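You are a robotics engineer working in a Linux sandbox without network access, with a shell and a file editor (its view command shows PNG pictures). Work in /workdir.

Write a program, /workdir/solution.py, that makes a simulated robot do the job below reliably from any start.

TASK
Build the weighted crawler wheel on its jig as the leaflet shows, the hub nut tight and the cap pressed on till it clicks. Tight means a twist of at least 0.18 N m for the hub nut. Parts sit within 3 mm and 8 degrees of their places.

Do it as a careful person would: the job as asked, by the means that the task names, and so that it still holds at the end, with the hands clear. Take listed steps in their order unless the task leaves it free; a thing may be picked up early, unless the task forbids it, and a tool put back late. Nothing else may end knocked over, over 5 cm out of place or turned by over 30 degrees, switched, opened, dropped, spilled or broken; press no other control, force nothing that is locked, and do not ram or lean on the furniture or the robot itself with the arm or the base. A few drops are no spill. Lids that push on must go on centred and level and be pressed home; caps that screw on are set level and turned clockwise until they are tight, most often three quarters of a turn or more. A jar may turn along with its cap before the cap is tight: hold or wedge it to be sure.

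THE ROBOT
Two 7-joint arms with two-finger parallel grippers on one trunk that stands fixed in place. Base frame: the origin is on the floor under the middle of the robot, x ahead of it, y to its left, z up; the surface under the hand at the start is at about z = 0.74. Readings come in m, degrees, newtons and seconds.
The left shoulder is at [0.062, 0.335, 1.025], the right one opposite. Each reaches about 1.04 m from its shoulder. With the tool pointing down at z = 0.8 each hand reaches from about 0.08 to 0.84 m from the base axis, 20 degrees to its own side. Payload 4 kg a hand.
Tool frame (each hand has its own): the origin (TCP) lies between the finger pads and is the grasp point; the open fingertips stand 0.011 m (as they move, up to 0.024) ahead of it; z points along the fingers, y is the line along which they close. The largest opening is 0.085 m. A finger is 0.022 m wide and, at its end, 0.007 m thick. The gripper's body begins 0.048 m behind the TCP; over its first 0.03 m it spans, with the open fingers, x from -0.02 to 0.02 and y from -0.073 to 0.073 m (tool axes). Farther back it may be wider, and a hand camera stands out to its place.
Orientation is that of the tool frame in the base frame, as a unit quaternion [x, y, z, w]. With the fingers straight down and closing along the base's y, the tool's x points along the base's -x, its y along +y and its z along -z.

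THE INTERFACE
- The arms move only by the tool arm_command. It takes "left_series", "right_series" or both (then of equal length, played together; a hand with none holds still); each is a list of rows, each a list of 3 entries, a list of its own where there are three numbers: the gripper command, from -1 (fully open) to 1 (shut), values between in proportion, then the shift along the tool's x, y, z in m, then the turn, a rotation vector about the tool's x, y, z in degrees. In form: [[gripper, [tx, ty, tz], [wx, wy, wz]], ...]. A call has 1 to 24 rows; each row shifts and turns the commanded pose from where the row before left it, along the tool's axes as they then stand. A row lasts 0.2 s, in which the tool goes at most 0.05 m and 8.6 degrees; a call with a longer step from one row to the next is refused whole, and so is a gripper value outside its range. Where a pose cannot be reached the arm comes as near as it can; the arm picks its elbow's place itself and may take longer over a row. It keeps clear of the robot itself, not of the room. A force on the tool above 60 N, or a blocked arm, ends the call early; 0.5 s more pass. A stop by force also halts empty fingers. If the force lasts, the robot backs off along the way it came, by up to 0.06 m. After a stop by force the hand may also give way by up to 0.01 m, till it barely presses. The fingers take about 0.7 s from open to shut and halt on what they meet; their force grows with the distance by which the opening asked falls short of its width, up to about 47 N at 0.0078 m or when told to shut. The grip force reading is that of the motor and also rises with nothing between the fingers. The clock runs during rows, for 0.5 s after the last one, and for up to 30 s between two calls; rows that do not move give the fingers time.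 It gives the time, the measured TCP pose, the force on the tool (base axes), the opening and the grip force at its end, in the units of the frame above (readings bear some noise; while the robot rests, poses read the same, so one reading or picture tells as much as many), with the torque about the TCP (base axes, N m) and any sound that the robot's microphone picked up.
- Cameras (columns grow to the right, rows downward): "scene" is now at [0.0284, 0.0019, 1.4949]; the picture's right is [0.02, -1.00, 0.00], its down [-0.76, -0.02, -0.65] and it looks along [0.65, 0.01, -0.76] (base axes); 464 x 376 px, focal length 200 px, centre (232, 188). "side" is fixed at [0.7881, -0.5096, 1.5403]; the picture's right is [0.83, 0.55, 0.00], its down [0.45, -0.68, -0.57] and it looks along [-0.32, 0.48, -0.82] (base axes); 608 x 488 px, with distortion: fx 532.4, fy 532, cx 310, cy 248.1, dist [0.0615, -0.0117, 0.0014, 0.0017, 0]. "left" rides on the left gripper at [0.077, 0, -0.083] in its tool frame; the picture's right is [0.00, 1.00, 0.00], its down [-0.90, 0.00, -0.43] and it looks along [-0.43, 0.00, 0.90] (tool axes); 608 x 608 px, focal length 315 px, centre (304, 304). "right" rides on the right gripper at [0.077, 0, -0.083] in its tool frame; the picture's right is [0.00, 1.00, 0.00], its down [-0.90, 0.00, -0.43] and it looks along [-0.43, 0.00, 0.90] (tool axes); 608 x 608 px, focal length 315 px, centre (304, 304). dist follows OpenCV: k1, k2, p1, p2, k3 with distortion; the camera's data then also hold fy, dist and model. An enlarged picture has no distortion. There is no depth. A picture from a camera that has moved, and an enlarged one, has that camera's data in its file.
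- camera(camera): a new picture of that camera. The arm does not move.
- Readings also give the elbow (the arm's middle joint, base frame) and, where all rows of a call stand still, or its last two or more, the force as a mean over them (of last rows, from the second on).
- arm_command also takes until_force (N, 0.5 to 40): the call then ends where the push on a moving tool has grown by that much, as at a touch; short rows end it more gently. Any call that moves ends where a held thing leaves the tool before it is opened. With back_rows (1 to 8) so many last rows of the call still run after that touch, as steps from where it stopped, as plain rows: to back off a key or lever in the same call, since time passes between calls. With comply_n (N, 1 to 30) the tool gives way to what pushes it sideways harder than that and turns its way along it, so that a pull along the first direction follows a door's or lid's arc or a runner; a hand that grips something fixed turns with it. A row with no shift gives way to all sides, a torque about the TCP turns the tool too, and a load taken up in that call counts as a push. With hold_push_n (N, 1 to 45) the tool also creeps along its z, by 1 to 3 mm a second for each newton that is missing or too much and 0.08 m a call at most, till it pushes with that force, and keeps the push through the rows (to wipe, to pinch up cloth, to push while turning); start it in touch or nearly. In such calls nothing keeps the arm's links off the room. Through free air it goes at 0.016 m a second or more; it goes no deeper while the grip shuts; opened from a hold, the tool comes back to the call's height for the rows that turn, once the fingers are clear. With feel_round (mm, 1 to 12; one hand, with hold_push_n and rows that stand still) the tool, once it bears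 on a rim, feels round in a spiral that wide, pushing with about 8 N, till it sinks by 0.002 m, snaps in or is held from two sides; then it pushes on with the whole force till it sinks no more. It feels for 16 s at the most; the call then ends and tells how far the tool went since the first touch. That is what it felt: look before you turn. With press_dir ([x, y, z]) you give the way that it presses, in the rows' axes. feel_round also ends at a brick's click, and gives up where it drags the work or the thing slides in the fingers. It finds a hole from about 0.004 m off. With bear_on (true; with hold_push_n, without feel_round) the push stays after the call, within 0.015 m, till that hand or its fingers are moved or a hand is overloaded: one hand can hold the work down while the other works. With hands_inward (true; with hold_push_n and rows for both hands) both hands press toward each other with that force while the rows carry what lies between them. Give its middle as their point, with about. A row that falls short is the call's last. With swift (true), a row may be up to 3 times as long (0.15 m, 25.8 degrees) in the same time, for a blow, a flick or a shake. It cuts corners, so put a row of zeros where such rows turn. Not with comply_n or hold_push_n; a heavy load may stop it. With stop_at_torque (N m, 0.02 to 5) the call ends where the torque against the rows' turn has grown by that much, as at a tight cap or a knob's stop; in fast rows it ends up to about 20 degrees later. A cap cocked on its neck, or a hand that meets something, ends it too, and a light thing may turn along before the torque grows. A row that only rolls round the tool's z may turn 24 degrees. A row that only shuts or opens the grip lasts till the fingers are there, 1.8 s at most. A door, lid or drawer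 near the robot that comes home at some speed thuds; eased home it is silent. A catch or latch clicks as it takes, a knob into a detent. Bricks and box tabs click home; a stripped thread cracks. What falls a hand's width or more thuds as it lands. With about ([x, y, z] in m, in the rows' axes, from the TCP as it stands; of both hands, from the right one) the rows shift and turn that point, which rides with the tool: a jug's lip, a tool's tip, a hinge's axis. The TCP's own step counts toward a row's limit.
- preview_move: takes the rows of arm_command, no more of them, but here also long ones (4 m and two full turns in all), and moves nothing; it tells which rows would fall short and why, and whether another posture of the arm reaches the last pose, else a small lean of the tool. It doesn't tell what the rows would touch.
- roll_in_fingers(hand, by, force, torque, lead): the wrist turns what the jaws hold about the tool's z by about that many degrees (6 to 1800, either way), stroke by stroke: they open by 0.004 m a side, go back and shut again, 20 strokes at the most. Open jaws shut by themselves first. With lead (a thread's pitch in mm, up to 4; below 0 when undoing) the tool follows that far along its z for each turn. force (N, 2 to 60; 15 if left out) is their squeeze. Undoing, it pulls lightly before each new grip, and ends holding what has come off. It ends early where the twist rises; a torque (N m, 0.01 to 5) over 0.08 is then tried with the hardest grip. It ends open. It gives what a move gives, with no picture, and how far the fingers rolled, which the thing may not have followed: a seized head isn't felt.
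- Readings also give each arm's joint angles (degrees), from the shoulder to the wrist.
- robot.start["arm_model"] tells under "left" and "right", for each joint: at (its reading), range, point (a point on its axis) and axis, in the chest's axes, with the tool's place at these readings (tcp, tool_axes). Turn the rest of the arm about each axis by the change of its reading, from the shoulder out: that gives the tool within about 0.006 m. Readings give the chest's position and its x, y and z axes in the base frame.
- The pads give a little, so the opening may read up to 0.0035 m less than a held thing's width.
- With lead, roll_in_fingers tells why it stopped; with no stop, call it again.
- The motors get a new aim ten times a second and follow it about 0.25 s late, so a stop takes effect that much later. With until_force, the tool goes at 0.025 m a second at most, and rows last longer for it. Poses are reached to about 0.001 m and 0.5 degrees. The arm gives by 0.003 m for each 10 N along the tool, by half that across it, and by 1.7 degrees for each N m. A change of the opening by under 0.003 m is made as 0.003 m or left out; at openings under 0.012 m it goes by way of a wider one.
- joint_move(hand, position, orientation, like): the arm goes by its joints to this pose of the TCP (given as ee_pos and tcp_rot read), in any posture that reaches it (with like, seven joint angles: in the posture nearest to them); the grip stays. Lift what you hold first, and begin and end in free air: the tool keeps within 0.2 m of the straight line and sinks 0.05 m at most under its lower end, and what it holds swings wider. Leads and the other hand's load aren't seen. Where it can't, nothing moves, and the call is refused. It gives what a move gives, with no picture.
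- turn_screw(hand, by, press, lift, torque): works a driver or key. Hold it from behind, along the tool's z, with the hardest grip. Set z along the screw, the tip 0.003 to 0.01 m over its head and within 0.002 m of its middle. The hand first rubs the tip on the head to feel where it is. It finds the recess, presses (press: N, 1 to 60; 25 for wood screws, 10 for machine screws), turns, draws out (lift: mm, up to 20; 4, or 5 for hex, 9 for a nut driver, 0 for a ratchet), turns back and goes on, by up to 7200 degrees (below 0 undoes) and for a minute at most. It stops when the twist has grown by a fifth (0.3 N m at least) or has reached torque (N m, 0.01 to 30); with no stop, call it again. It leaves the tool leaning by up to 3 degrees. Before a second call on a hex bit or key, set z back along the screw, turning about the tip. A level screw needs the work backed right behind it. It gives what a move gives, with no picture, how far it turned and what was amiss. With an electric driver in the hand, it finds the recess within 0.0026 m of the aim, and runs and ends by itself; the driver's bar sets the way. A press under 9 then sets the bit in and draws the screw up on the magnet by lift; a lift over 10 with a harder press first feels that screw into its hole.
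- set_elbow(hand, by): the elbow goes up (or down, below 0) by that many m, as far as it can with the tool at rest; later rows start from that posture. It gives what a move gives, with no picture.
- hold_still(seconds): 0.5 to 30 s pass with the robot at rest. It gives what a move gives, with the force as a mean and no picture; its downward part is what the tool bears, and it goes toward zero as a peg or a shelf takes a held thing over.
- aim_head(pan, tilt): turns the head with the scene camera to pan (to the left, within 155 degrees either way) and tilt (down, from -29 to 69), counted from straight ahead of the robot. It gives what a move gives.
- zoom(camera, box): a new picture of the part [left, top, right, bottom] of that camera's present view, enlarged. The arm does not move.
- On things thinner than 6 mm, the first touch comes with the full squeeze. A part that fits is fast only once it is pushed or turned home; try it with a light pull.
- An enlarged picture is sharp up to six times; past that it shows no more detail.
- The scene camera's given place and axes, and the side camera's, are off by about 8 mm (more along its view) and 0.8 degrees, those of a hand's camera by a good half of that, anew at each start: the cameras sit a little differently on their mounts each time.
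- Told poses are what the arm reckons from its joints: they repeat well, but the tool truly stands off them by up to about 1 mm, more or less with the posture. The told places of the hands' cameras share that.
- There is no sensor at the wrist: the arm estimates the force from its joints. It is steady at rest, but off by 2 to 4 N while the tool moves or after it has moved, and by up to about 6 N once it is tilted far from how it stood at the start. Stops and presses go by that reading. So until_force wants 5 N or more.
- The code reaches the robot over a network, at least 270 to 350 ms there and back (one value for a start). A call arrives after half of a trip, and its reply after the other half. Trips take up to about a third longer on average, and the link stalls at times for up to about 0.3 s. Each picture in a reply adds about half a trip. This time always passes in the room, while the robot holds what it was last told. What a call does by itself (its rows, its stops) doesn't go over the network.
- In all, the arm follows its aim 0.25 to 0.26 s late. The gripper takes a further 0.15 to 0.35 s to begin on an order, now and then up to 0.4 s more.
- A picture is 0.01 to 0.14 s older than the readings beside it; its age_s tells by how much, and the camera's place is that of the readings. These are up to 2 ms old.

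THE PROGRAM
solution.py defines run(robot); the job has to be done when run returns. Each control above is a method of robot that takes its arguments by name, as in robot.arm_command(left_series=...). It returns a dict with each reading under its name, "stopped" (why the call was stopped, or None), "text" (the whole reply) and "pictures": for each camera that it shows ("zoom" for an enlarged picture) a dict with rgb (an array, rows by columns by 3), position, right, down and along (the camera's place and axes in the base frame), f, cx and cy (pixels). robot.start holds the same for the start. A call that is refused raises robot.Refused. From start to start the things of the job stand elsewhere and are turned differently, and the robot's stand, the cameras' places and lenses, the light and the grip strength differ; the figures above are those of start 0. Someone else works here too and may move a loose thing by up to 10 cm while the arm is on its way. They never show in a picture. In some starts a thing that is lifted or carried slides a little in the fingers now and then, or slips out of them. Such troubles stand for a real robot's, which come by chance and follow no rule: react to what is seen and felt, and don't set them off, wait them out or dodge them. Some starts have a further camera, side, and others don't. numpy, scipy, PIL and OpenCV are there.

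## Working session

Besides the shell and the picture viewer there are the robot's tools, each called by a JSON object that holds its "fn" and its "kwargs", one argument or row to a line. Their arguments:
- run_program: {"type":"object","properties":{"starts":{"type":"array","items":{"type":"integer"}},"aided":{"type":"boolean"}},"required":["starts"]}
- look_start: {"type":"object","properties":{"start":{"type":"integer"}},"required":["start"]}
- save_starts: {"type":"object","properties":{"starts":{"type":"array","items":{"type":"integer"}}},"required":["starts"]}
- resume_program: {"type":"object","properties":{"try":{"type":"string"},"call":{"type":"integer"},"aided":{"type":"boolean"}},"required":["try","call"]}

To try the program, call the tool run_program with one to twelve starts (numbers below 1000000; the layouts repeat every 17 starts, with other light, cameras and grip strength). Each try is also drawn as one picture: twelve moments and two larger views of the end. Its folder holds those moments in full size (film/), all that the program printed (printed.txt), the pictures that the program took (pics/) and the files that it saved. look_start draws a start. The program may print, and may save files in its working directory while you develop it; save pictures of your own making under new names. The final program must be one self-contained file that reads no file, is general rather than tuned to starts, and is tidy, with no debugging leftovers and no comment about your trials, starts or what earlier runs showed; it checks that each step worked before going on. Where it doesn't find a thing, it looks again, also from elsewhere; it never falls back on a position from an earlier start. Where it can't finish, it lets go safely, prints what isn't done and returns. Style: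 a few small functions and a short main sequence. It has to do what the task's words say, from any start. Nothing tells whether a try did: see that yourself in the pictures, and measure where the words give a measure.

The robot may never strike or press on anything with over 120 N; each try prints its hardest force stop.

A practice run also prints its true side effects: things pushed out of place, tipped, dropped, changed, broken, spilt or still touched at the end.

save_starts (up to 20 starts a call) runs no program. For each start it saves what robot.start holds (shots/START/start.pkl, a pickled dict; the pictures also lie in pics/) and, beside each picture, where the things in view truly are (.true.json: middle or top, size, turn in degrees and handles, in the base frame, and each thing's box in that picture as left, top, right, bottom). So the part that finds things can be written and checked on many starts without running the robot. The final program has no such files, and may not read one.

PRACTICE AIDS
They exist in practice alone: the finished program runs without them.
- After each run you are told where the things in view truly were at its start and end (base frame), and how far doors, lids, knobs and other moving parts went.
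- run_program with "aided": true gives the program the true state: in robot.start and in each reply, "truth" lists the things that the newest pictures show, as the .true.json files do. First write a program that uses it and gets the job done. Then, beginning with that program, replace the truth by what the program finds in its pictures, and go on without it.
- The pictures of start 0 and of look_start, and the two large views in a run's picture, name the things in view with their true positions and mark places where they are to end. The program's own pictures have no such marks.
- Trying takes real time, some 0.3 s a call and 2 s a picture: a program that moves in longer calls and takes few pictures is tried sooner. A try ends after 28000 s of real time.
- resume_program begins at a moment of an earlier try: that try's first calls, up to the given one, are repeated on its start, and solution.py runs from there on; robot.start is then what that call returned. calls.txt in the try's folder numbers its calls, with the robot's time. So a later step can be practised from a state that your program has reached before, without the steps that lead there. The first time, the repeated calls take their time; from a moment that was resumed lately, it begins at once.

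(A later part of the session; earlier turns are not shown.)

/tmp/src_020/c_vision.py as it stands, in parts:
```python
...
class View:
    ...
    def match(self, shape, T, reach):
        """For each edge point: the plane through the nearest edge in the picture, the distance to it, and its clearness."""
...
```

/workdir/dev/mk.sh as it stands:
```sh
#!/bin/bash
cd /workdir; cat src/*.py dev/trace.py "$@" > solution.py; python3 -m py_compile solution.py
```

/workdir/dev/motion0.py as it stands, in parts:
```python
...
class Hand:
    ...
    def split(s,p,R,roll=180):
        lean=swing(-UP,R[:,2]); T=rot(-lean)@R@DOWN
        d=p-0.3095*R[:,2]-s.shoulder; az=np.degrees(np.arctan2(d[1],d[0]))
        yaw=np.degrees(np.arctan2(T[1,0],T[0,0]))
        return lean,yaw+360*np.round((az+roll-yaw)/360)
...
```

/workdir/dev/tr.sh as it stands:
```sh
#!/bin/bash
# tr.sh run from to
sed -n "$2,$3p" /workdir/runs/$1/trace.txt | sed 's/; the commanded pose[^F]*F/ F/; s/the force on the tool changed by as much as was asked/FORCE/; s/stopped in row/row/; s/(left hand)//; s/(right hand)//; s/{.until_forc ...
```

View /tmp/m.png

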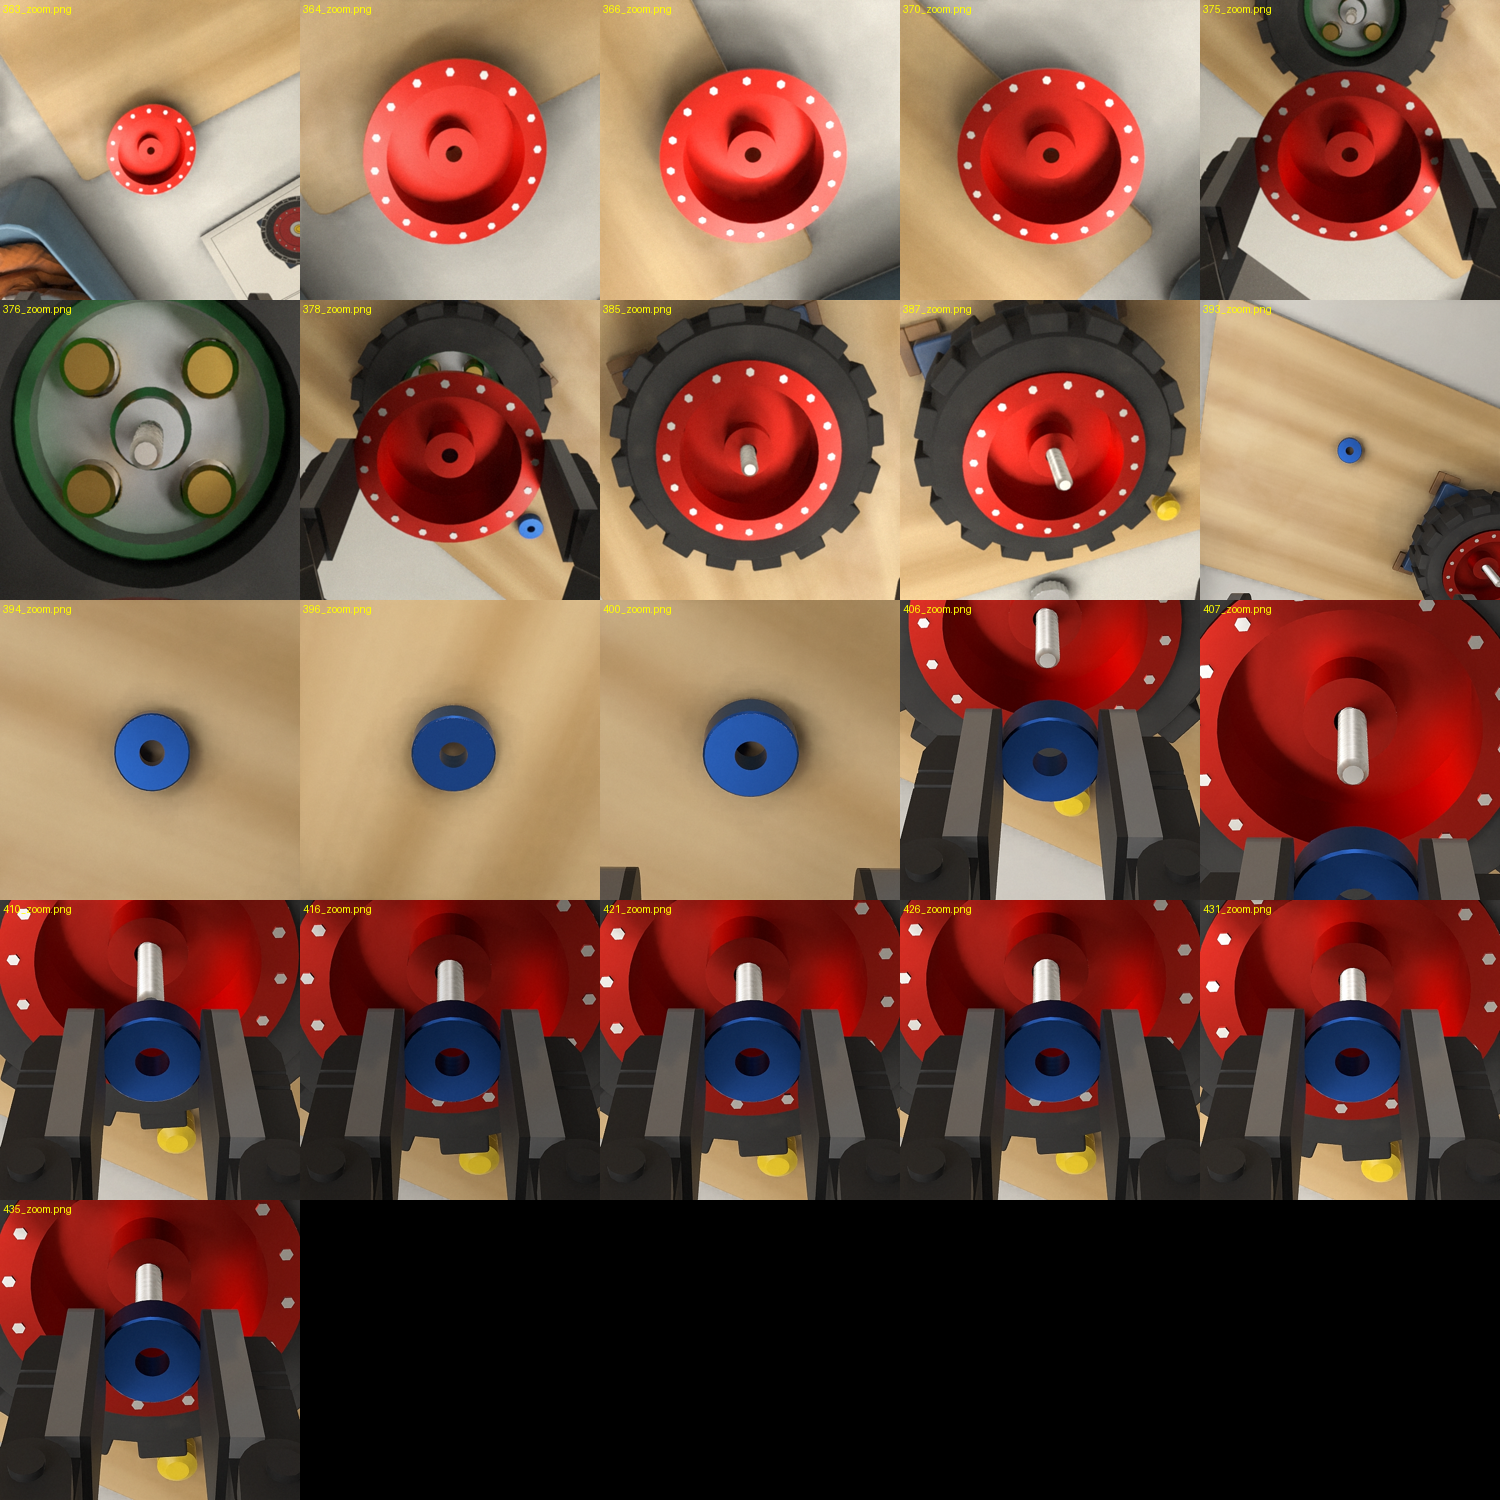

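```bash
cd /workdir; cp solution.py /tmp/final_020.py; cat dev/trace.py; dev/mk.sh
```

```text
# ---- DEV tracing
import pickle, time
np.set_printoptions(precision=2, suppress=True, linewidth=200)
LOG, FITS, LINES = [], [], []
TAG = ['']
NAME = {v: k for k, v in dict(INNER=INNER, WEIGHT=WEIGHT, RING=RING, TYRE=TYRE, OUTER=OUTER, WASHER=WASHER, NUT=NUT, CAP=CAP, PEG=PEG, STUD=STUD).items()}
def note(*a):
    LINES.append(' '.join(str(x) for x in a))
_look = Hand.look
def _traced_look(self, point=None, radius=None):
    v = _look(self, point, radius)
    LOG.append(dict(tag=TAG[0], hand=self.name, tool=v.tool, mount=self.mount, opening=v.opening, f=v.f, centre=v.centre, point=point, radius=radius,
                    t=self.reading['t'], sum=int(v.rgb.astype('i8').sum()), joints=self.read('joint angles'), elbow=self.read('elbow'), plate=self.plate,
                    truth=[t for t in self.reading.get('truth', []) if 'size' in t and max(t['size']) < 0.11]))
    v.index = len(LOG) - 1
    return v
Hand.look = _traced_look
WALL = [0]
def _report(self, what):
    r = self.reading
    if r['left_elbow'][1] > WALL[0]: WALL[:] = r['left_elbow'][1], r['t']
    extra = [l for l in r['text'].split('\n') if ':' not in l or any(w in l.lower() for w in ('sound', 'heard', 'click', 'felt', 'thud', 'roll'))]
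    if r["stopped"] or extra or what:
        note('     [%s t=%.0f]' % (self.name[0], r['t']), what, (r['stopped'] or '').split('; the comm')[0].replace('the force on the tool changed by as much as was asked', 'FORCE'), extra or '', 'F', self.read('wrist_force'), 'p', self.read('ee_pos') * 1000, 'w %.1f' % self.opening)
_play = Hand.play
def _traced_play(self, rows, **o):
    s = _play(self, rows, **o)
    _report(self, o or ('grip %.1f' % ((1 - self.grip) * 42.5) if len(rows) == 1 and not any(rows[0][1]) else ''))
    return s
Hand.play = _traced_play
_fit = fit
def fit(shape, T, views, sigma, reach=1.2, axes=np.eye(4)):
    pose, share = _fit(shape, T, views, sigma, reach, axes)
    import sys
    who = sys._getframe(1)
    while who.f_code.co_name.startswith('<') or who.f_code.co_name == 'best_fit': who = who.f_back
    who = who.f_code.co_name
    if who not in ('identify', 'calibrate', 'scan_jig'):
        if who in ('inspect', 'examine', 'locate', 'settle') and FITS and FITS[-1]['who'] == who and FITS[-1]['views'] == [v.index for v in views]:
            if share <= FITS[-1]['share']: return pose, share
            FITS.pop(); LINES.pop()
        if who == 'check_load' and FITS and FITS[-1]['views'] == [v.index for v in views] and share < FITS[-1]['share'] + 0.05: return pose, share
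        FITS.append(dict(who=who, shape=NAME[shape], T=T, pose=pose, share=share, views=[v.index for v in views], sigma=sigma, axes=axes,
                         blockers=[(NAME[p.kind.shape], p.pose) for p in views[-1].blockers]))
        R = axes[:3, :3].T
        note('   fit#%d %s %s v%s share %.2f' % (len(FITS) - 1, who, NAME[shape], FITS[-1]['views'], share), 'at', middle(shape, pose), 'tilt %.1f' % tilt_of(pose),
             'd', R @ (middle(shape, pose) - middle(shape, T)), 'r', R @ rotvec(pose @ inv(T)))
    return pose, share
_pick = Worker.pick
def _traced_pick(self, part, view, plan):
    T = part.pose @ plan.grasp; h = plan.hand
    note('PICK', part.kind.name, h.name, 't=%.0f' % h.reading['t'], 'cost %.1f' % plan.cost, 'lean %.0f/%.0f/%.0f' % (angle(plan.grasp[:3, 2], -UP), angle(T[:3, 2], -UP), angle((plan.goal @ plan.grasp)[:3, 2], -UP)),
         'held', inv(plan.grasp)[:3, 3], 'stretch %.0f/%.0f roll %.0f/%.0f' % (h.posture(T)[1], h.posture((plan.goal @ plan.grasp))[1], h.posture(T)[4], h.posture((plan.goal @ plan.grasp))[4]), 'goal', (inv(self.scene.plate) @ plan.goal)[:3, 3])
    return _pick(self, part, view, plan)
Worker.pick = _traced_pick
_trouble = Trouble.__init__
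def _traced_trouble(self, *a):
    note('!! TROUBLE', *a); Exception.__init__(self, *a)
Trouble.__init__ = _traced_trouble
def dump(**k):
    note('max left elbow y', WALL, 'cpu %.0f' % time.process_time())
    open('trace.txt', 'w').write('\n'.join(LINES) + '\n')
    pickle.dump(dict(log=LOG, fits=FITS, **k), open('log.pkl', 'wb'))

_check_load = Worker.check_load
def _traced_check_load(self):
    before = self.load.pose
    _check_load(self)
    sh = self.load.kind.shape; d = middle(sh, self.load.pose) - middle(sh, before); r = rotvec(self.load.pose @ inv(before))
    tr = [1000 * np.array(t['centre']) - middle(sh, self.hand.pose @ self.load.pose) for t in LOG[-1]['truth'] if 'centre' in t]
    tr = min(tr, key=norm, default=None)
    note('   LOAD', 'SLID' if norm(d) > 1.2 or norm(r) > 3 else '', d, r, 'true-est', None if tr is None else self.hand.pose[:3, :3].T @ tr)
Worker.check_load = _traced_check_load
_lower = Worker.lower
def _traced_lower(self, goal):
    g = _lower(self, goal); note('   GAP %.1f' % g, 'JAM' if g > 2.5 else ''); return g
Worker.lower = _traced_lower
class _Robot:
    def __init__(self, r): self.r = r
    def __getattr__(self, n): return getattr(self.r, n)
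    def roll_in_fingers(self, **k):
        r = self.r.roll_in_fingers(**k); h = k['hand']
        note('     ROLL t=%.0f' % r['t'], r['stopped'], r.get('fingers rolled'), r.get('heard'), np.array(r[h + '_ee_pos']) * 1000, 'M', r[h + '_moment'], 'j7', r[h + '_joint angles'][6])
        return r
_run = run
def run(robot):
    try: _run(_Robot(robot))
    finally: dump()
```

{"fn": "run_program", "kwargs": {
  "starts": [64,71]
}}

```text
start 64: the program ran to its end; ended at 1388 s after 648 calls; force stops 0; side effects: none; picture: runs/021_start64/film.png
truly, at the start (base frame, m): inner rim middle [0.493, 0.225, 0.778], turned 86.0 degrees; brass weight middle [0.506, 0.001, 0.757], turned 172.0 degrees; brass weight middle [0.506, 0.08, 0.757], turned 121.0 degrees; brass weight middle [0.516, 0.155, 0.757], turned -179.0 degrees; brass weight middle [0.691, 0.164, 0.757], turned 60.0 degrees; green lock ring middle [0.488, 0.383, 0.751], turned -49.0 degrees; crawler tyre middle [0.665, 0.31, 0.768], turned -90.0 degrees; outer rim middle [0.723, -0.03, 0.757], turned 2.0 degrees; hub washer middle [0.573, 0.025, 0.749], turned 92.0 degrees; hub nut middle [0.749, 0.132, 0.745], turned -151.0 degrees; hub cap middle [0.696, 0.215, 0.752], turned -17.0 degrees; folded club t-shirt middle [0.551, -0.228, 0.771], turned -89.0 degrees; folded club t-shirt middle [0.549, -0.236, 0.75], turned -91.0 degrees; caddy middle [0.532, 0.517, 0.757], turned -90.0 degrees; transponder middle [0.665, 0.46, 0.748], turned -102.0 degrees; stopwatch middle [0.671, 0.537, 0.748], turned -82.0 degrees
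truly, at the end (base frame, m): inner rim middle [0.616, 0.155, 0.789], turned -1.0 degrees; brass weight middle [0.616, 0.174, 0.771], turned 170.0 degrees; brass weight middle [0.635, 0.155, 0.771], turned -150.0 degrees; brass weight middle [0.597, 0.156, 0.771], turned -29.0 degrees; brass weight middle [0.616, 0.137, 0.771], turned -46.0 degrees; green lock ring middle [0.617, 0.156, 0.777], turned -140.0 degrees; crawler tyre middle [0.616, 0.155, 0.781], turned 9.0 degrees; outer rim middle [0.616, 0.155, 0.795], turned 1.0 degrees; hub washer middle [0.616, 0.155, 0.802], turned 104.0 degrees; hub nut middle [0.616, 0.155, 0.811], turned 119.0 degrees; hub cap middle [0.616, 0.155, 0.824], turned -168.0 degrees; folded club t-shirt middle [0.551, -0.228, 0.771], turned -89.0 degrees; folded club t-shirt middle [0.549, -0.236, 0.75], turned -91.0 degrees; caddy middle [0.532, 0.517, 0.757], turned -90.0 degrees; wheel jig middle [0.615, 0.155, 0.755], turned -91.0 degrees; wheel kit board middle [0.615, 0.155, 0.745], turned -90.0 degrees
truly, parts that move: bit case lid turns from 0 (shut) to 180 (open) degrees: 180 at the start, 180 to 180 on the way, 180 at the end
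Trying again: the hub washer does not go into its seat.
Trying again: the hub cap does not go into its seat.
The wheel is built.

start 71: the program ran to its end; ended at 1286 s after 543 calls; force stops 0; side effects: none; picture: runs/021_start71/film.png
truly, at the start (base frame, m): inner rim middle [0.563, 0.22, 0.779], turned -90.0 degrees; brass weight middle [0.612, -0.107, 0.757], turned -7.0 degrees; brass weight middle [0.49, 0.076, 0.751], turned -56.0 degrees; brass weight middle [0.693, 0.111, 0.757], turned 120.0 degrees; brass weight middle [0.57, -0.121, 0.757], turned 149.0 degrees; green lock ring middle [0.491, 0.332, 0.751], turned 12.0 degrees; crawler tyre middle [0.665, 0.26, 0.768], turned -90.0 degrees; outer rim middle [0.636, -0.014, 0.757], turned 116.0 degrees; hub washer middle [0.731, -0.074, 0.748], turned 76.0 degrees; hub nut middle [0.521, -0.034, 0.751], turned -159.0 degrees; hub cap middle [0.718, 0.053, 0.752], turned -23.0 degrees; folded club t-shirt middle [0.551, -0.278, 0.771], turned -89.0 degrees; folded club t-shirt middle [0.549, -0.286, 0.75], turned -91.0 degrees; caddy middle [0.532, 0.467, 0.757], turned -90.0 degrees; transponder middle [0.665, 0.41, 0.748], turned -102.0 degrees; stopwatch middle [0.671, 0.487, 0.748], turned -82.0 degrees
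truly, at the end (base frame, m): inner rim middle [0.615, 0.104, 0.789], turned 177.0 degrees; brass weight middle [0.596, 0.105, 0.771], turned 36.0 degrees; brass weight middle [0.614, 0.085, 0.771], turned -149.0 degrees; brass weight middle [0.634, 0.103, 0.771], turned 147.0 degrees; brass weight middle [0.616, 0.123, 0.771], turned 176.0 degrees; green lock ring middle [0.616, 0.104, 0.777], turned -82.0 degrees; crawler tyre middle [0.615, 0.105, 0.781], turned -82.0 degrees; outer rim middle [0.615, 0.104, 0.795], turned -8.0 degrees; hub washer middle [0.615, 0.105, 0.802], turned 114.0 degrees; hub nut middle [0.615, 0.104, 0.811], turned 105.0 degrees; hub cap middle [0.615, 0.104, 0.824], turned -147.0 degrees; folded club t-shirt middle [0.551, -0.278, 0.771], turned -89.0 degrees; folded club t-shirt middle [0.549, -0.286, 0.75], turned -91.0 degrees; caddy middle [0.532, 0.467, 0.757], turned -90.0 degrees
Trying again: the right hand fell short.
Trying again: the right hand fell short.
Trying again: the right hand fell short.
Trying again: the right hand fell short.
Trying again: the right hand fell short.
The wheel is built.
```

```bash
cd /workdir; cp /tmp/final_020.py solution.py; grep -n "PICK\|TROUBLE" runs/021_start64/trace.txt | cut -c1-170; N=$(grep -n "PICK hub washer" runs/021_start64/trace.txt | head -1 | cut -d: -f1); dev/tr.sh 021_start64 $((N-3)) $((N+90)) 190
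```

```text
3:PICK inner rim left t=192 cost 1.0 lean 8/1/8 held [ 2.86  0.   44.8 ] stretch 451/604 roll 192/116 goal [0. 0. 0.]
19:PICK brass weight left t=254 cost 1.5 lean 0/0/0 held [ 0. -0. 36.] stretch 516/606 roll 120/197 goal [19.  0.  4.]
35:PICK brass weight left t=313 cost 1.5 lean 0/0/0 held [ 0. -0. 36.] stretch 559/583 roll 127/106 goal [ 0. 19.  4.]
51:PICK brass weight left t=364 cost 1.5 lean 0/0/0 held [ 0.  0. 36.] stretch 493/570 roll 52/198 goal [-19.   0.   4.]
67:PICK brass weight left t=429 cost 1.5 lean 0/0/0 held [ 0. -0. 36.] stretch 656/594 roll 210/109 goal [  0. -19.   4.]
83:PICK lock ring left t=486 cost 3.3 lean 16/14/16 held [ 1.66  0.   24.96] stretch 432/530 roll 147/72 goal [ 0.  0. 14.]
101:PICK tyre left t=544 cost 1.1 lean 0/0/0 held [  0.   -41.    55.04] stretch 640/552 roll 315/77 goal [0. 0. 3.]
124:PICK outer rim right t=638 cost 1.6 lean 8/8/8 held [-2.23 -0.   31.62] stretch 688/702 roll 202/184 goal [ 0.   0.  34.5]
140:PICK hub washer left t=693 cost 2.3 lean 0/1/0 held [ 0.    0.   25.83] stretch 600/593 roll 62/48 goal [ 0.  0. 43.]
176:!! TROUBLE the hub washer does not go into its seat
187:PICK hub washer left t=815 cost 2.3 lean 0/1/0 held [ 0.    0.   25.83] stretch 601/593 roll 61/48 goal [ 0.  0. 43.]
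203:PICK hub nut left t=869 cost 2.1 lean 8/9/8 held [ 6.57  0.   27.69] stretch 689/570 roll 52/56 goal [ 0.   0.  55.5]
248:PICK hub cap left t=1195 cost 1.6 lean 0/0/0 held [ 0.   -0.   26.48] stretch 648/597 roll 206/48 goal [ 0.  0. 63.]
285:!! TROUBLE the hub cap does not go into its seat
295:PICK hub cap left t=1305 cost 1.7 lean 0/0/0 held [ 0.   -0.   26.48] stretch 648/597 roll 191/48 goal [ 0.  0. 63.]
 [r t=667] grip 85.0 F [-0.1 0.4 0.4] p [613.3 153.4 861.3] w 85.1
 fit#50 examine OUTER v[97, 98] share 0.74 at [616.46 155.56 796.06] tilt 0.6 d [ 0.14 -0.01 -0.07] r [-0.11 0.29 -0.01]
 fit#51 inspect WASHER v[100, 101] share 0.74 at [573.22 24.9 750.61] tilt 0.8 d [ 0.25 -0.91 1.51] r [ 0.65 -0.45 -0.01]
PICK hub washer left t=693 cost 2.3 lean 0/1/0 held [ 0. 0. 25.83] stretch 600/593 roll 62/48 goal [ 0. 0. 43.]
 [l t=697] grip 31.9 F [ 0.3 -0.4 0.9] p [577.2 11.9 859.6] w 32.0
 fit#52 pick WASHER v[101, 102] share 0.72 at [572.8 25.19 750.44] tilt 0.8 d [-0.43 0.32 -0.21] r [ 0.14 -0.05 0. ]
 [l t=706] uf12 F [ 1.5 -1.3 0.4] p [571.8 24. 774. ] w 32.0
 [l t=707] grip 10.9 F [ 1.5 -1.2 0.7] p [571.9 24. 774.4] w 19.6
 fit#53 check_load WASHER v[103] share 0.90 at [614.4 155.44 860.79] tilt 0.1 d [0.39 0.1 0.2 ] r [ 0.2 0.28 -0. ]
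 LOAD [0.39 0.1 0.2 ] [ 0.2 0.28 -0. ] true-est None
 fit#54 locate STUD v[104] share 0.79 at [615.79 155.68 814.6 ] tilt 0.0 d [-0.12 -0.28 0. ] r [-0. -0. -0.]
 fit#55 check_load WASHER v[105] share 0.91 at [615.32 155.26 840.17] tilt 0.2 d [ 0.03 0. -0.09] r [-0.03 -0.17 -0. ]
 LOAD [ 0.03 0. -0.09] [-0.03 -0.17 -0. ] true-est None
 [l t=723] uf9 F [-3. 0.3 6.3] p [615.5 154.5 827.4] w 19.6
 GAP 2.9 JAM
 fit#56 check_load WASHER v[106] share 0.91 at [615.89 155.63 831.32] tilt 0.5 d [ 0.01 -0.01 0.01] r [ 0.12 0.22 -0. ]
 LOAD [ 0.01 -0.01 0.01] [ 0.12 0.22 -0. ] true-est None
 [l t=731] uf9 F [-1.7 1.1 5.6] p [615.6 154.6 827.2] w 19.6
 GAP 2.6 JAM
 fit#57 check_load WASHER v[107] share 0.91 at [615.66 155.35 831.62] tilt 0.3 d [ 0.01 -0. -0.02] r [ 0.02 -0.13 -0. ]
 LOAD [ 0.01 -0. -0.02] [ 0.02 -0.13 -0. ] true-est None
 [l t=740] uf9 row 14 : FORCE F [-1.5 0. 2. ] p [616. 154.9 827.3] w 19.6
 GAP 2.8 JAM
 fit#58 check_load WASHER v[108] share 0.90 at [617.03 156.66 830.55] tilt 0.3 d [0.16 0.01 0.04] r [-0.09 -0.13 -0. ]
 LOAD [0.16 0.01 0.04] [-0.09 -0.13 -0. ] true-est None
 [l t=749] uf9 F [-0.7 0.1 6.2] p [615.8 154.3 827.3] w 19.6
 GAP 2.7 JAM
 fit#59 check_load WASHER v[109] share 0.89 at [616.07 155.16 831.67] tilt 0.4 d [ 0.01 0.01 -0.04] r [-0.12 -0.36 -0. ]
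 LOAD [ 0.01 0.01 -0.04] [-0.12 -0.36 -0. ] true-est None
 [l t=758] uf9 F [-2.7 -1.7 8.2] p [616. 155.5 827.2] w 19.6
 GAP 2.7 JAM
 fit#60 check_load WASHER v[110] share 0.90 at [616.2 157.37 831.06] tilt 0.3 d [ 0.01 0. -0.04] r [-0.09 -0.41 -0. ]
 LOAD [ 0.01 0. -0.04] [-0.09 -0.41 -0. ] true-est None
 [l t=766] uf9 F [-0.4 0.8 5.7] p [614.4 154.4 827.4] w 19.6
 GAP 2.9 JAM
 fit#61 check_load WASHER v[111] share 0.90 at [613.99 155.06 831.56] tilt 0.5 d [-0.02 0. -0.01] r [ 0.02 -0.18 0. ]
 LOAD [-0.02 0. -0.01] [ 0.02 -0.18 0. ] true-est None
 [l t=774] uf9 row 5 : FORCE F [-0.6 0. 1. ] p [618.6 156.3 850.3] w 19.1
 GAP 25.8 JAM
!! TROUBLE the hub washer does not go into its seat
 fit#62 check_load WASHER v[113] share 0.46 at [573. 25.7 780.5] tilt 2.7 d [-0.04 0.03 0.2 ] r [-0.05 3.49 0. ]
 fit#63 check_load WASHER v[113] share 0.92 at [572.41 25.3 781.15] tilt 8.9 d [ 0.26 -0.02 -0.27] r [ 0.24 -2.33 -0.04]
 LOAD SLID [ 0.67 -0.02 -0.43] [ 0.31 9.64 -0.03] true-est None
 [l t=784] uf9 F [-1.4 -2.4 5.3] p [571.1 23.1 773.3] w 19.1
 GAP 1.0 
 [l t=786] grip 25.1 F [ 0.3 -2.3 0.5] p [571.2 23.1 773.3] w 25.3
 [l t=789] grip 85.0 F [ 0.7 -0.6 0.9] p [570.3 24. 870.8] w 85.1
 fit#64 locate OUTER v[114] share 0.86 at [615.89 156.15 794.69] tilt 0.0 d [-0.02 -0. 0.05] r [ 0. -0. 0.]
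 fit#65 examine WASHER v[115, 116] share 0.25 at [615.82 155.69 802.52] tilt 4.0 d [-0.34 0.29 -1.45] r [ 1.92 -0.21 0. ]
 fit#66 inspect WASHER v[118, 119] share 0.72 at [575.05 25.66 750.46] tilt 0.6 d [ 0.43 -0.51 1.36] r [ 0.55 -0.27 -0.04]
PICK hub washer left t=815 cost 2.3 lean 0/1/0 held [ 0. 0. 25.83] stretch 601/593 roll 61/48 goal [ 0. 0. 43.]
 [l t=819] grip 31.9 F [1.1 0.2 0.6] p [578.6 12.7 860.4] w 32.0
 fit#67 pick WASHER v[119, 120] share 0.72 at [574.78 25.8 750.4 ] tilt 0.7 d [-0.29 0.17 -0.09] r [ 0.12 -0.02 0. ]
 [l t=827] uf12 F [-0.6 -0.8 0.2] p [574.1 25.1 773.8] w 32.0
 [l t=830] grip 10.9 F [-0.5 -0.9 0.2] p [574.3 25. 774.3] w 18.9
 fit#68 check_load WASHER v[121] share 0.84 at [614.47 155.64 861.25] tilt 0.7 d [0.66 0.11 0.42] r [ 0.07 0.59 -0. ]
 LOAD [0.66 0.11 0.42] [ 0.07 0.59 -0. ] true-est None
 fit#69 locate STUD v[122] share 0.80 at [615.7 156.03 814.61] tilt 0.0 d [-0. -0. 0.] r [-0. -0. -0.]
 fit#70 check_load WASHER v[123] share 0.90 at [615.57 156.22 840.33] tilt 0.7 d [ 0.15 0. -0.19] r [ 0.01 -0.59 -0. ]
 LOAD [ 0.15 0. -0.19] [ 0.01 -0.59 -0. ] true-est None
 [l t=844] uf9 F [-0.5 -1.6 3.5] p [615.9 155. 827.1] w 18.9
 GAP 2.4 
 [l t=846] grip 24.9 F [ 1.1 -1.6 -1.5] p [615.8 155.1 827.1] w 24.8
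 [l t=850] grip 85.0 F [ 0.3 -0.6 -0.4] p [615.7 154.8 870. ] w 85.1
 fit#71 examine WASHER v[124, 125] share 0.81 at [616.34 155.5 803.14] tilt 0.3 d [-0.04 0.04 -0.16] r [-0.03 0.13 -0.01]
 fit#72 inspect NUT v[127, 128] share 0.78 at [749.07 132.51 745.94] tilt 0.8 d [-0.82 0.93 -0.49] r [8.35 7.72 0.24]
PICK hub nut left t=869 cost 2.1 lean 8/9/8 held [ 6.57 0. 27.69] stretch 689/570 roll 52/56 goal [ 0. 0. 55.5]
 [l t=873] grip 37.6 F [-0.4 0.4 1.2] p [744.2 123.3 856. ] w 38.0
 fit#73 pick NUT v[128, 129] share 0.79 at [748.81 132.64 745.7 ] tilt 0.4 d [-0.23 0.1 -0.22] r [-0.19 0.25 0. ]
 [l t=882] uf12 F [-0.5 -0.1 2. ] p [749.4 132.6 770.1] w 38.0
 [l t=884] grip 16.6 F [-0.5 -0.1 2.9] p [749.4 132.5 770.6] w 26.0
 fit#74 check_load NUT v[130] share 0.89 at [615.94 156.74 861.77] tilt 0.3 d [-0.07 0.14 0.08] r [ 0.03 0.33 -0. ]
 LOAD [-0.07 0.14 0.08] [ 0.03 0.33 -0. ] true-est None
 fit#75 locate STUD v[131] share 0.79 at [616.13 155.88 814.6 ] tilt 0.0 d [-0. -0. 0.] r [-0. -0. -0.]
 fit#76 check_load NUT v[132] share 0.91 at [615.86 156.06 842.51] tilt 0.3 d [-0.01 -0.01 0.03] r [ 0.08 -0.04 -0.01]
 LOAD [-0.01 -0.01 0.03] [ 0.08 -0.04 -0.01] true-est None
 [l t=898] uf9 F [-3.4 0.9 4.6] p [617.2 155.1 842.3] w 26.0
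 GAP 2.8 JAM
 fit#77 check_load NUT v[133] share 0.93 at [616.74 155.22 833.4 ] tilt 0.4 d [0.07 0. 0.08] r [-0.02 0.77 0. ]
 LOAD [0.07 0. 0.08] [-0.02 0.77 0. ] true-est None
 [l t=905] uf9 F [-3.9 -1.7 6.9] p [616.9 156.2 842.1] w 26.0
 GAP 2.4 
 [l t=907] grip 32.0 F [-0.8 -1.2 0.3] p [616.8 156.1 842.2] w 31.5
 [l t=910] grip 85.0 F [ 0.1 0.2 -0.5] p [617.2 156.6 869.8] w 85.1
 fit#78 examine NUT v[134, 135] share 0.82 at [616.45 155.94 817.81] tilt 0.9 d [ 0.01 -0.01 0.05] r [ 0.02 -0.03 -0.03]
 fit#79 examine NUT v[136, 137] share 0.81 at [616.22 156.13 817.93] tilt 0.5 d [ 0.86 0.77 -2.44] r [ 2.13 -0.98 -0.01]
 [l t=930] grip 35.6 F [-0.1 -0.5 1.9] p [638.7 172. 877.6] w 36.1
 [l t=936] uf12 F [1.5 0.8 0.1] p [614.7 155.3 834. ] w 36.1
 ROLL t=970 None 420.0 None [615.8 154.7 833.6] M [-0.13, -0.13, 0.01] j7 82.4
 [l t=972] grip 35.6 F [0.4 0.1 0.5] p [615.8 154.7 833.6] w 34.7
 [l t=975] uf12 F [ 0.8 -0.3 1.1] p [615.7 155.4 834.4] w 34.7
 ROLL t=1010 None 420.0 None [616.3 155.1 833.3] M [0.08, 0.03, 0.12] j7 79.5
 [l t=1011] grip 35.6 F [ 0.1 -1.1 0.2] p [616.3 155.1 833.2] w 34.7
 [l t=1014] uf12 F [ 0. -0.6 0.4] p [616.4 154.4 834.3] w 34.7
```

```bash
cd /workdir; python3 - <<'E'
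import glob,re,collections
import numpy as np
G=collections.defaultdict(list)
for f in sorted(glob.glob('runs/01[5-9]_*/trace.txt')+glob.glob('runs/021_*/trace.txt')):
    kind=None;dest=None;tr=False
    for l in open(f):
        m=re.match(r'PICK (.*) (left|right) .*goal \[(.*)\]',l)
        if m:
            kind=m.group(1);g=[float(x) for x in m.group(3).split()];dest=np.hypot(*g[:2])<25;tr=False
        if 'TROUBLE' in l: tr=True
        m=re.match(r'\s*GAP (\S+)',l)
        if m and dest and not tr: G[kind].append((float(m.group(1)),f.split('/')[1]))
for k,v in G.items():
    a=np.array([x[0] for x in v]); ok=a[a<2.5]
    print(k,len(a),'ok pct',np.percentile(ok,[0,10,50,90,100]).round(1),'\n   rest',[(x,r[1:3]+'/'+r[9:]) for x,r in v if x>=2.5])
E
N=$(grep -n "PICK hub cap" runs/021_start64/trace.txt | head -1 | cut -d: -f1); dev/tr.sh 021_start64 $((N)) $((N+85)) 150 | grep -v LOAD
```

```text
inner rim 37 ok pct [-1.4 -0.8 -0.3  0.1  1.7] 
   rest []
brass weight 160 ok pct [-1.6 -0.7  0.   0.7  2.2] 
   rest [(9.0, '15/33'), (8.1, '18/41'), (8.1, '18/41'), (8.6, '18/44'), (9.1, '18/44'), (7.8, '18/44'), (9.0, '18/44'), (8.0, '18/44'), (8.9, '18/44'), (8.1, '18/44'), (9.6, '18/44'), (9.3, '18/44'), (8.6, '19/52'), (9.1, '19/52'), (7.8, '19/60'), (7.6, '21/71')]
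lock ring 35 ok pct [-1.4 -0.9 -0.2  0.4  1.3] 
   rest []
tyre 54 ok pct [-0.7 -0.5 -0.1  0.5  2. ] 
   rest [(8.5, '16/25'), (21.8, '16/26'), (8.6, '16/38'), (9.2, '17/25'), (8.6, '17/25'), (8.6, '17/25'), (8.7, '17/25'), (8.4, '17/33'), (17.8, '17/38'), (8.1, '18/43'), (22.0, '18/45'), (22.0, '18/45'), (21.5, '18/45'), (8.1, '18/45'), (22.8, '19/51'), (22.2, '19/57'), (8.4, '19/58'), (8.0, '19/59'), (8.2, '19/61'), (24.3, '21/64')]
outer rim 30 ok pct [-2.5 -1.9 -1.1 -0.6 -0.3] 
   rest []
hub washer 35 ok pct [-1.9 -0.1  0.4  0.9  2.4] 
   rest [(2.9, '21/64'), (2.6, '21/64'), (2.8, '21/64'), (2.7, '21/64'), (2.7, '21/64'), (2.9, '21/64'), (25.8, '21/64')]
hub nut 29 ok pct [-0.4 -0.2  0.4  0.9  2.4] 
   rest [(2.8, '21/64')]
hub cap 37 ok pct [-0.2 -0.1  0.6  1.2  1.9] 
   rest [(2.9, '21/64'), (3.0, '21/64'), (2.9, '21/64'), (3.1, '21/64'), (3.0, '21/64'), (2.8, '21/64'), (7.1, '21/64'), (3.1, '21/64'), (2.9, '21/64')]
PICK hub cap left t=1195 cost 1.6 lean 0/0/0 held [ 0. -0. 26.48] stretch 648/597 roll 206/48 goal [ 0. 0. 63.]
 [l t=1199] grip 26.0 F [-0.4 -0.7 0.4] p [704.7 203.3 861.4] w 25.5
 fit#82 pick CAP v[149, 150] share 0.94 at [696.7 214.96 752.79] tilt 0.3 d [ 0.31 -0.14 -0.13] r [-0.02 -0.02 -0. ]
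 [l t=1208] uf12 F [-0.2 0.1 -0.2] p [697.5 214.5 774.4] w 25.5
 [l t=1209] grip 5.0 F [-0.1 0.1 -0.1] p [697.6 214.5 774.8] w 13.6
 [l t=1218] grip 5.0 F [-1.8 0.6 -0.2] p [616.5 154.7 885.1] w 13.6
 fit#83 check_load CAP v[151] share 0.86 at [616.95 155.43 863.64] tilt 0.3 d [ 0.14 0.12 -0.23] r [-0.07 -0.04 -0. ]
 fit#84 locate NUT v[152] share 0.68 at [615.14 155.55 811.12] tilt 0.0 d [0.28 0.08 0.02] r [ 0. -0. -0.]
 fit#85 check_load CAP v[153] share 0.80 at [615.28 155.76 843.08] tilt 0.2 d [ 0.05 0. -0.09] r [-0.03 -0.2 0. ]
 [l t=1226] uf9 F [-1.2 -0.1 4.1] p [615. 154.4 847.7] w 13.6
 GAP 2.9 JAM
 fit#86 check_load CAP v[154] share 0.82 at [614.72 155.42 834.41] tilt 0.2 d [ 0.04 -0. -0.05] r [-0.02 -0.03 -0. ]
 [l t=1231] uf9 F [-2.1 -1. 5.6] p [614.8 154.3 847.7] w 13.6
 GAP 3.0 JAM
 fit#87 check_load CAP v[155] share 0.80 at [614.41 155.49 834.56] tilt 0.4 d [ 0.02 -0. -0.03] r [-0.01 0.07 -0. ]
 [l t=1238] uf9 row 5 : FORCE F [-1.6 -0.2 3.7] p [615.5 154.7 847.6] w 13.6
 GAP 2.9 JAM
 fit#88 check_load CAP v[156] share 0.85 at [616.5 157.98 833.54] tilt 0.2 d [ 0.01 -0. -0.01] r [ 0.03 -0.02 0. ]
 [l t=1243] uf9 F [-1.3 0.6 5.1] p [615.5 154.1 847.8] w 13.6
 GAP 3.1 JAM
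 fit#89 check_load CAP v[157] share 0.88 at [615.78 155.03 834.23] tilt 0.2 d [ 0.01 0.01 -0.02] r [-0.05 -0.07 -0. ]
 [l t=1249] uf9 F [-0.7 0.3 6.5] p [615.5 154.5 847.7] w 13.6
 GAP 3.0 JAM
 fit#90 check_load CAP v[158] share 0.87 at [614.89 156.22 834.65] tilt 0.4 d [ 0. -0.01 -0. ] r [0.04 0.06 0. ]
 [l t=1256] uf9 F [-0.2 -1.2 7.2] p [614.3 154.5 847.5] w 13.6
 GAP 2.8 JAM
 fit#91 check_load CAP v[159] share 0.86 at [613.5 156.27 832.42] tilt 0.2 d [ 0.01 -0. -0.01] r [ 0. -0.03 0. ]
 [l t=1261] uf9 row 5 : FORCE F [-0.5 -0.7 1.8] p [616.5 155.1 851.8] w 13.6
 GAP 7.1 JAM
!! TROUBLE the hub cap does not go into its seat
 fit#92 check_load CAP v[161] share 0.86 at [695.25 214.05 783.28] tilt 0.4 d [-0. 0.04 0.02] r [-0.11 0.1 -0. ]
 [l t=1276] uf9 F [-0.9 0.4 5.5] p [696.9 214.3 774.8] w 13.6
 GAP 2.0 
 [l t=1278] grip 19.6 F [-0.3 -0.4 0.2] p [696.8 214.1 774.7] w 19.6
 [l t=1282] grip 85.0 F [-0.2 -0.9 -0.3] p [696.1 215.5 869.1] w 85.1
 fit#93 locate OUTER v[162] share 0.92 at [615.01 155.2 794.73] tilt 0.0 d [-0.01 -0.01 0.06] r [ 0. -0.01 -0. ]
 fit#94 examine CAP v[163, 164] share 0.03 at [612.21 154.59 827.44] tilt 1.2 d [-0.13 -0.15 -0.16] r [-0.48 1.07 -0. ]
 fit#95 inspect CAP v[166, 167] share 0.94 at [695.84 214.39 752.64] tilt 0.3 d [ 0.01 -0.01 0.02] r [-0. 0. -0.01]
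PICK hub cap left t=1305 cost 1.7 lean 0/0/0 held [ 0. -0. 26.48] stretch 648/597 roll 191/48 goal [ 0. 0. 63.]
 [l t=1308] grip 26.0 F [ 0.2 0.7 -0.1] p [704. 203.1 862. ] w 25.5
 fit#96 pick CAP v[167, 168] share 0.94 at [696.01 214.4 752.57] tilt 0.3 d [ 0.17 0.02 -0.07] r [ 0.01 -0.05 0. ]
 [l t=1315] uf12 F [1.1 0.4 0. ] p [696.7 214.4 774.5] w 25.5
 [l t=1317] grip 5.0 F [0.5 0.4 0. ] p [696.9 214.4 774.9] w 14.0
 fit#97 check_load CAP v[169] share 0.85 at [616.49 155.03 863.18] tilt 0.3 d [0.34 0.11 0.02] r [ 0.15 0.16 -0. ]
 fit#98 locate NUT v[170] share 0.71 at [614.89 155.6 811.12] tilt 0.0 d [-0.21 0.52 0.02] r [ 0. -0. 0.]
 fit#99 check_load CAP v[171] share 0.83 at [614.84 155.99 842.62] tilt 0.3 d [ 0.01 -0. -0.04] r [-0.02 -0.14 -0. ]
 [l t=1334] uf9 row 5 : FORCE F [-1.3 -1.4 2.1] p [614.9 154.8 848.2] w 14.0
 GAP 3.1 JAM
 fit#100 check_load CAP v[172] share 0.83 at [615.67 157.21 832.92] tilt 0.5 d [ 0.03 -0.01 -0.02] r [0.01 0.03 0. ]
 [l t=1339] uf9 F [-0.1 -0.2 6.1] p [614.4 154.3 848. ] w 14.0
 GAP 2.9 JAM
 fit#101 check_load CAP v[173] share 0.83 at [613.83 154.85 834.44] tilt 0.3 d [ 0.01 0.01 -0.02] r [-0.06 -0.02 0. ]
 [l t=1345] uf9 ['heard: snap'] F [-1.5 0.2 4.5] p [615.1 154.6 847. ] w 14.0
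 GAP 1.9 
 [l t=1347] grip 20.0 F [1.2 0.7 0.8] p [615. 154.5 846.9] w 20.5
 [l t=1350] grip 85.0 F [-0.4 -0.9 -0.4] p [615.7 155.5 875.4] w 85.1
 fit#102 examine CAP v[174, 175] share 0.93 at [615.74 155.3 824.36] tilt 0.1 d [-0. 0. -0.01] r [-0. -0. -0.]
 [l t=1360] grip 1.0 F [ 0.4 0.4 -0.9] p [593.4 176.1 880. ] w 0.0
 [l t=1366] uf6 F [-0.2 0. 1.5] p [615.1 155.4 854.6] w 0.0
 [l t=1369] grip 85.0 F [ 0.4 0.3 -0.7] p [614.7 155.5 884.2] w 84.9
 fit#103 examine CAP v[177, 178] share 0.94 at [615.64 155.57 824.76] tilt 0.2 d [ 0.19 0.14 -0.67] r [-0.07 0.05 -0. ]
 [l t=1379] grip 85.0 F [-0.4 -0.1 0.4] p [640.3 173.6 878.6] w 84.9
 [l t=1383] grip 85.0 F [ 1.2 -0.2 0.3] p [639.9 173.4 908.9] w 84.9
max left elbow y [0.399, 574.4] cpu 101
```

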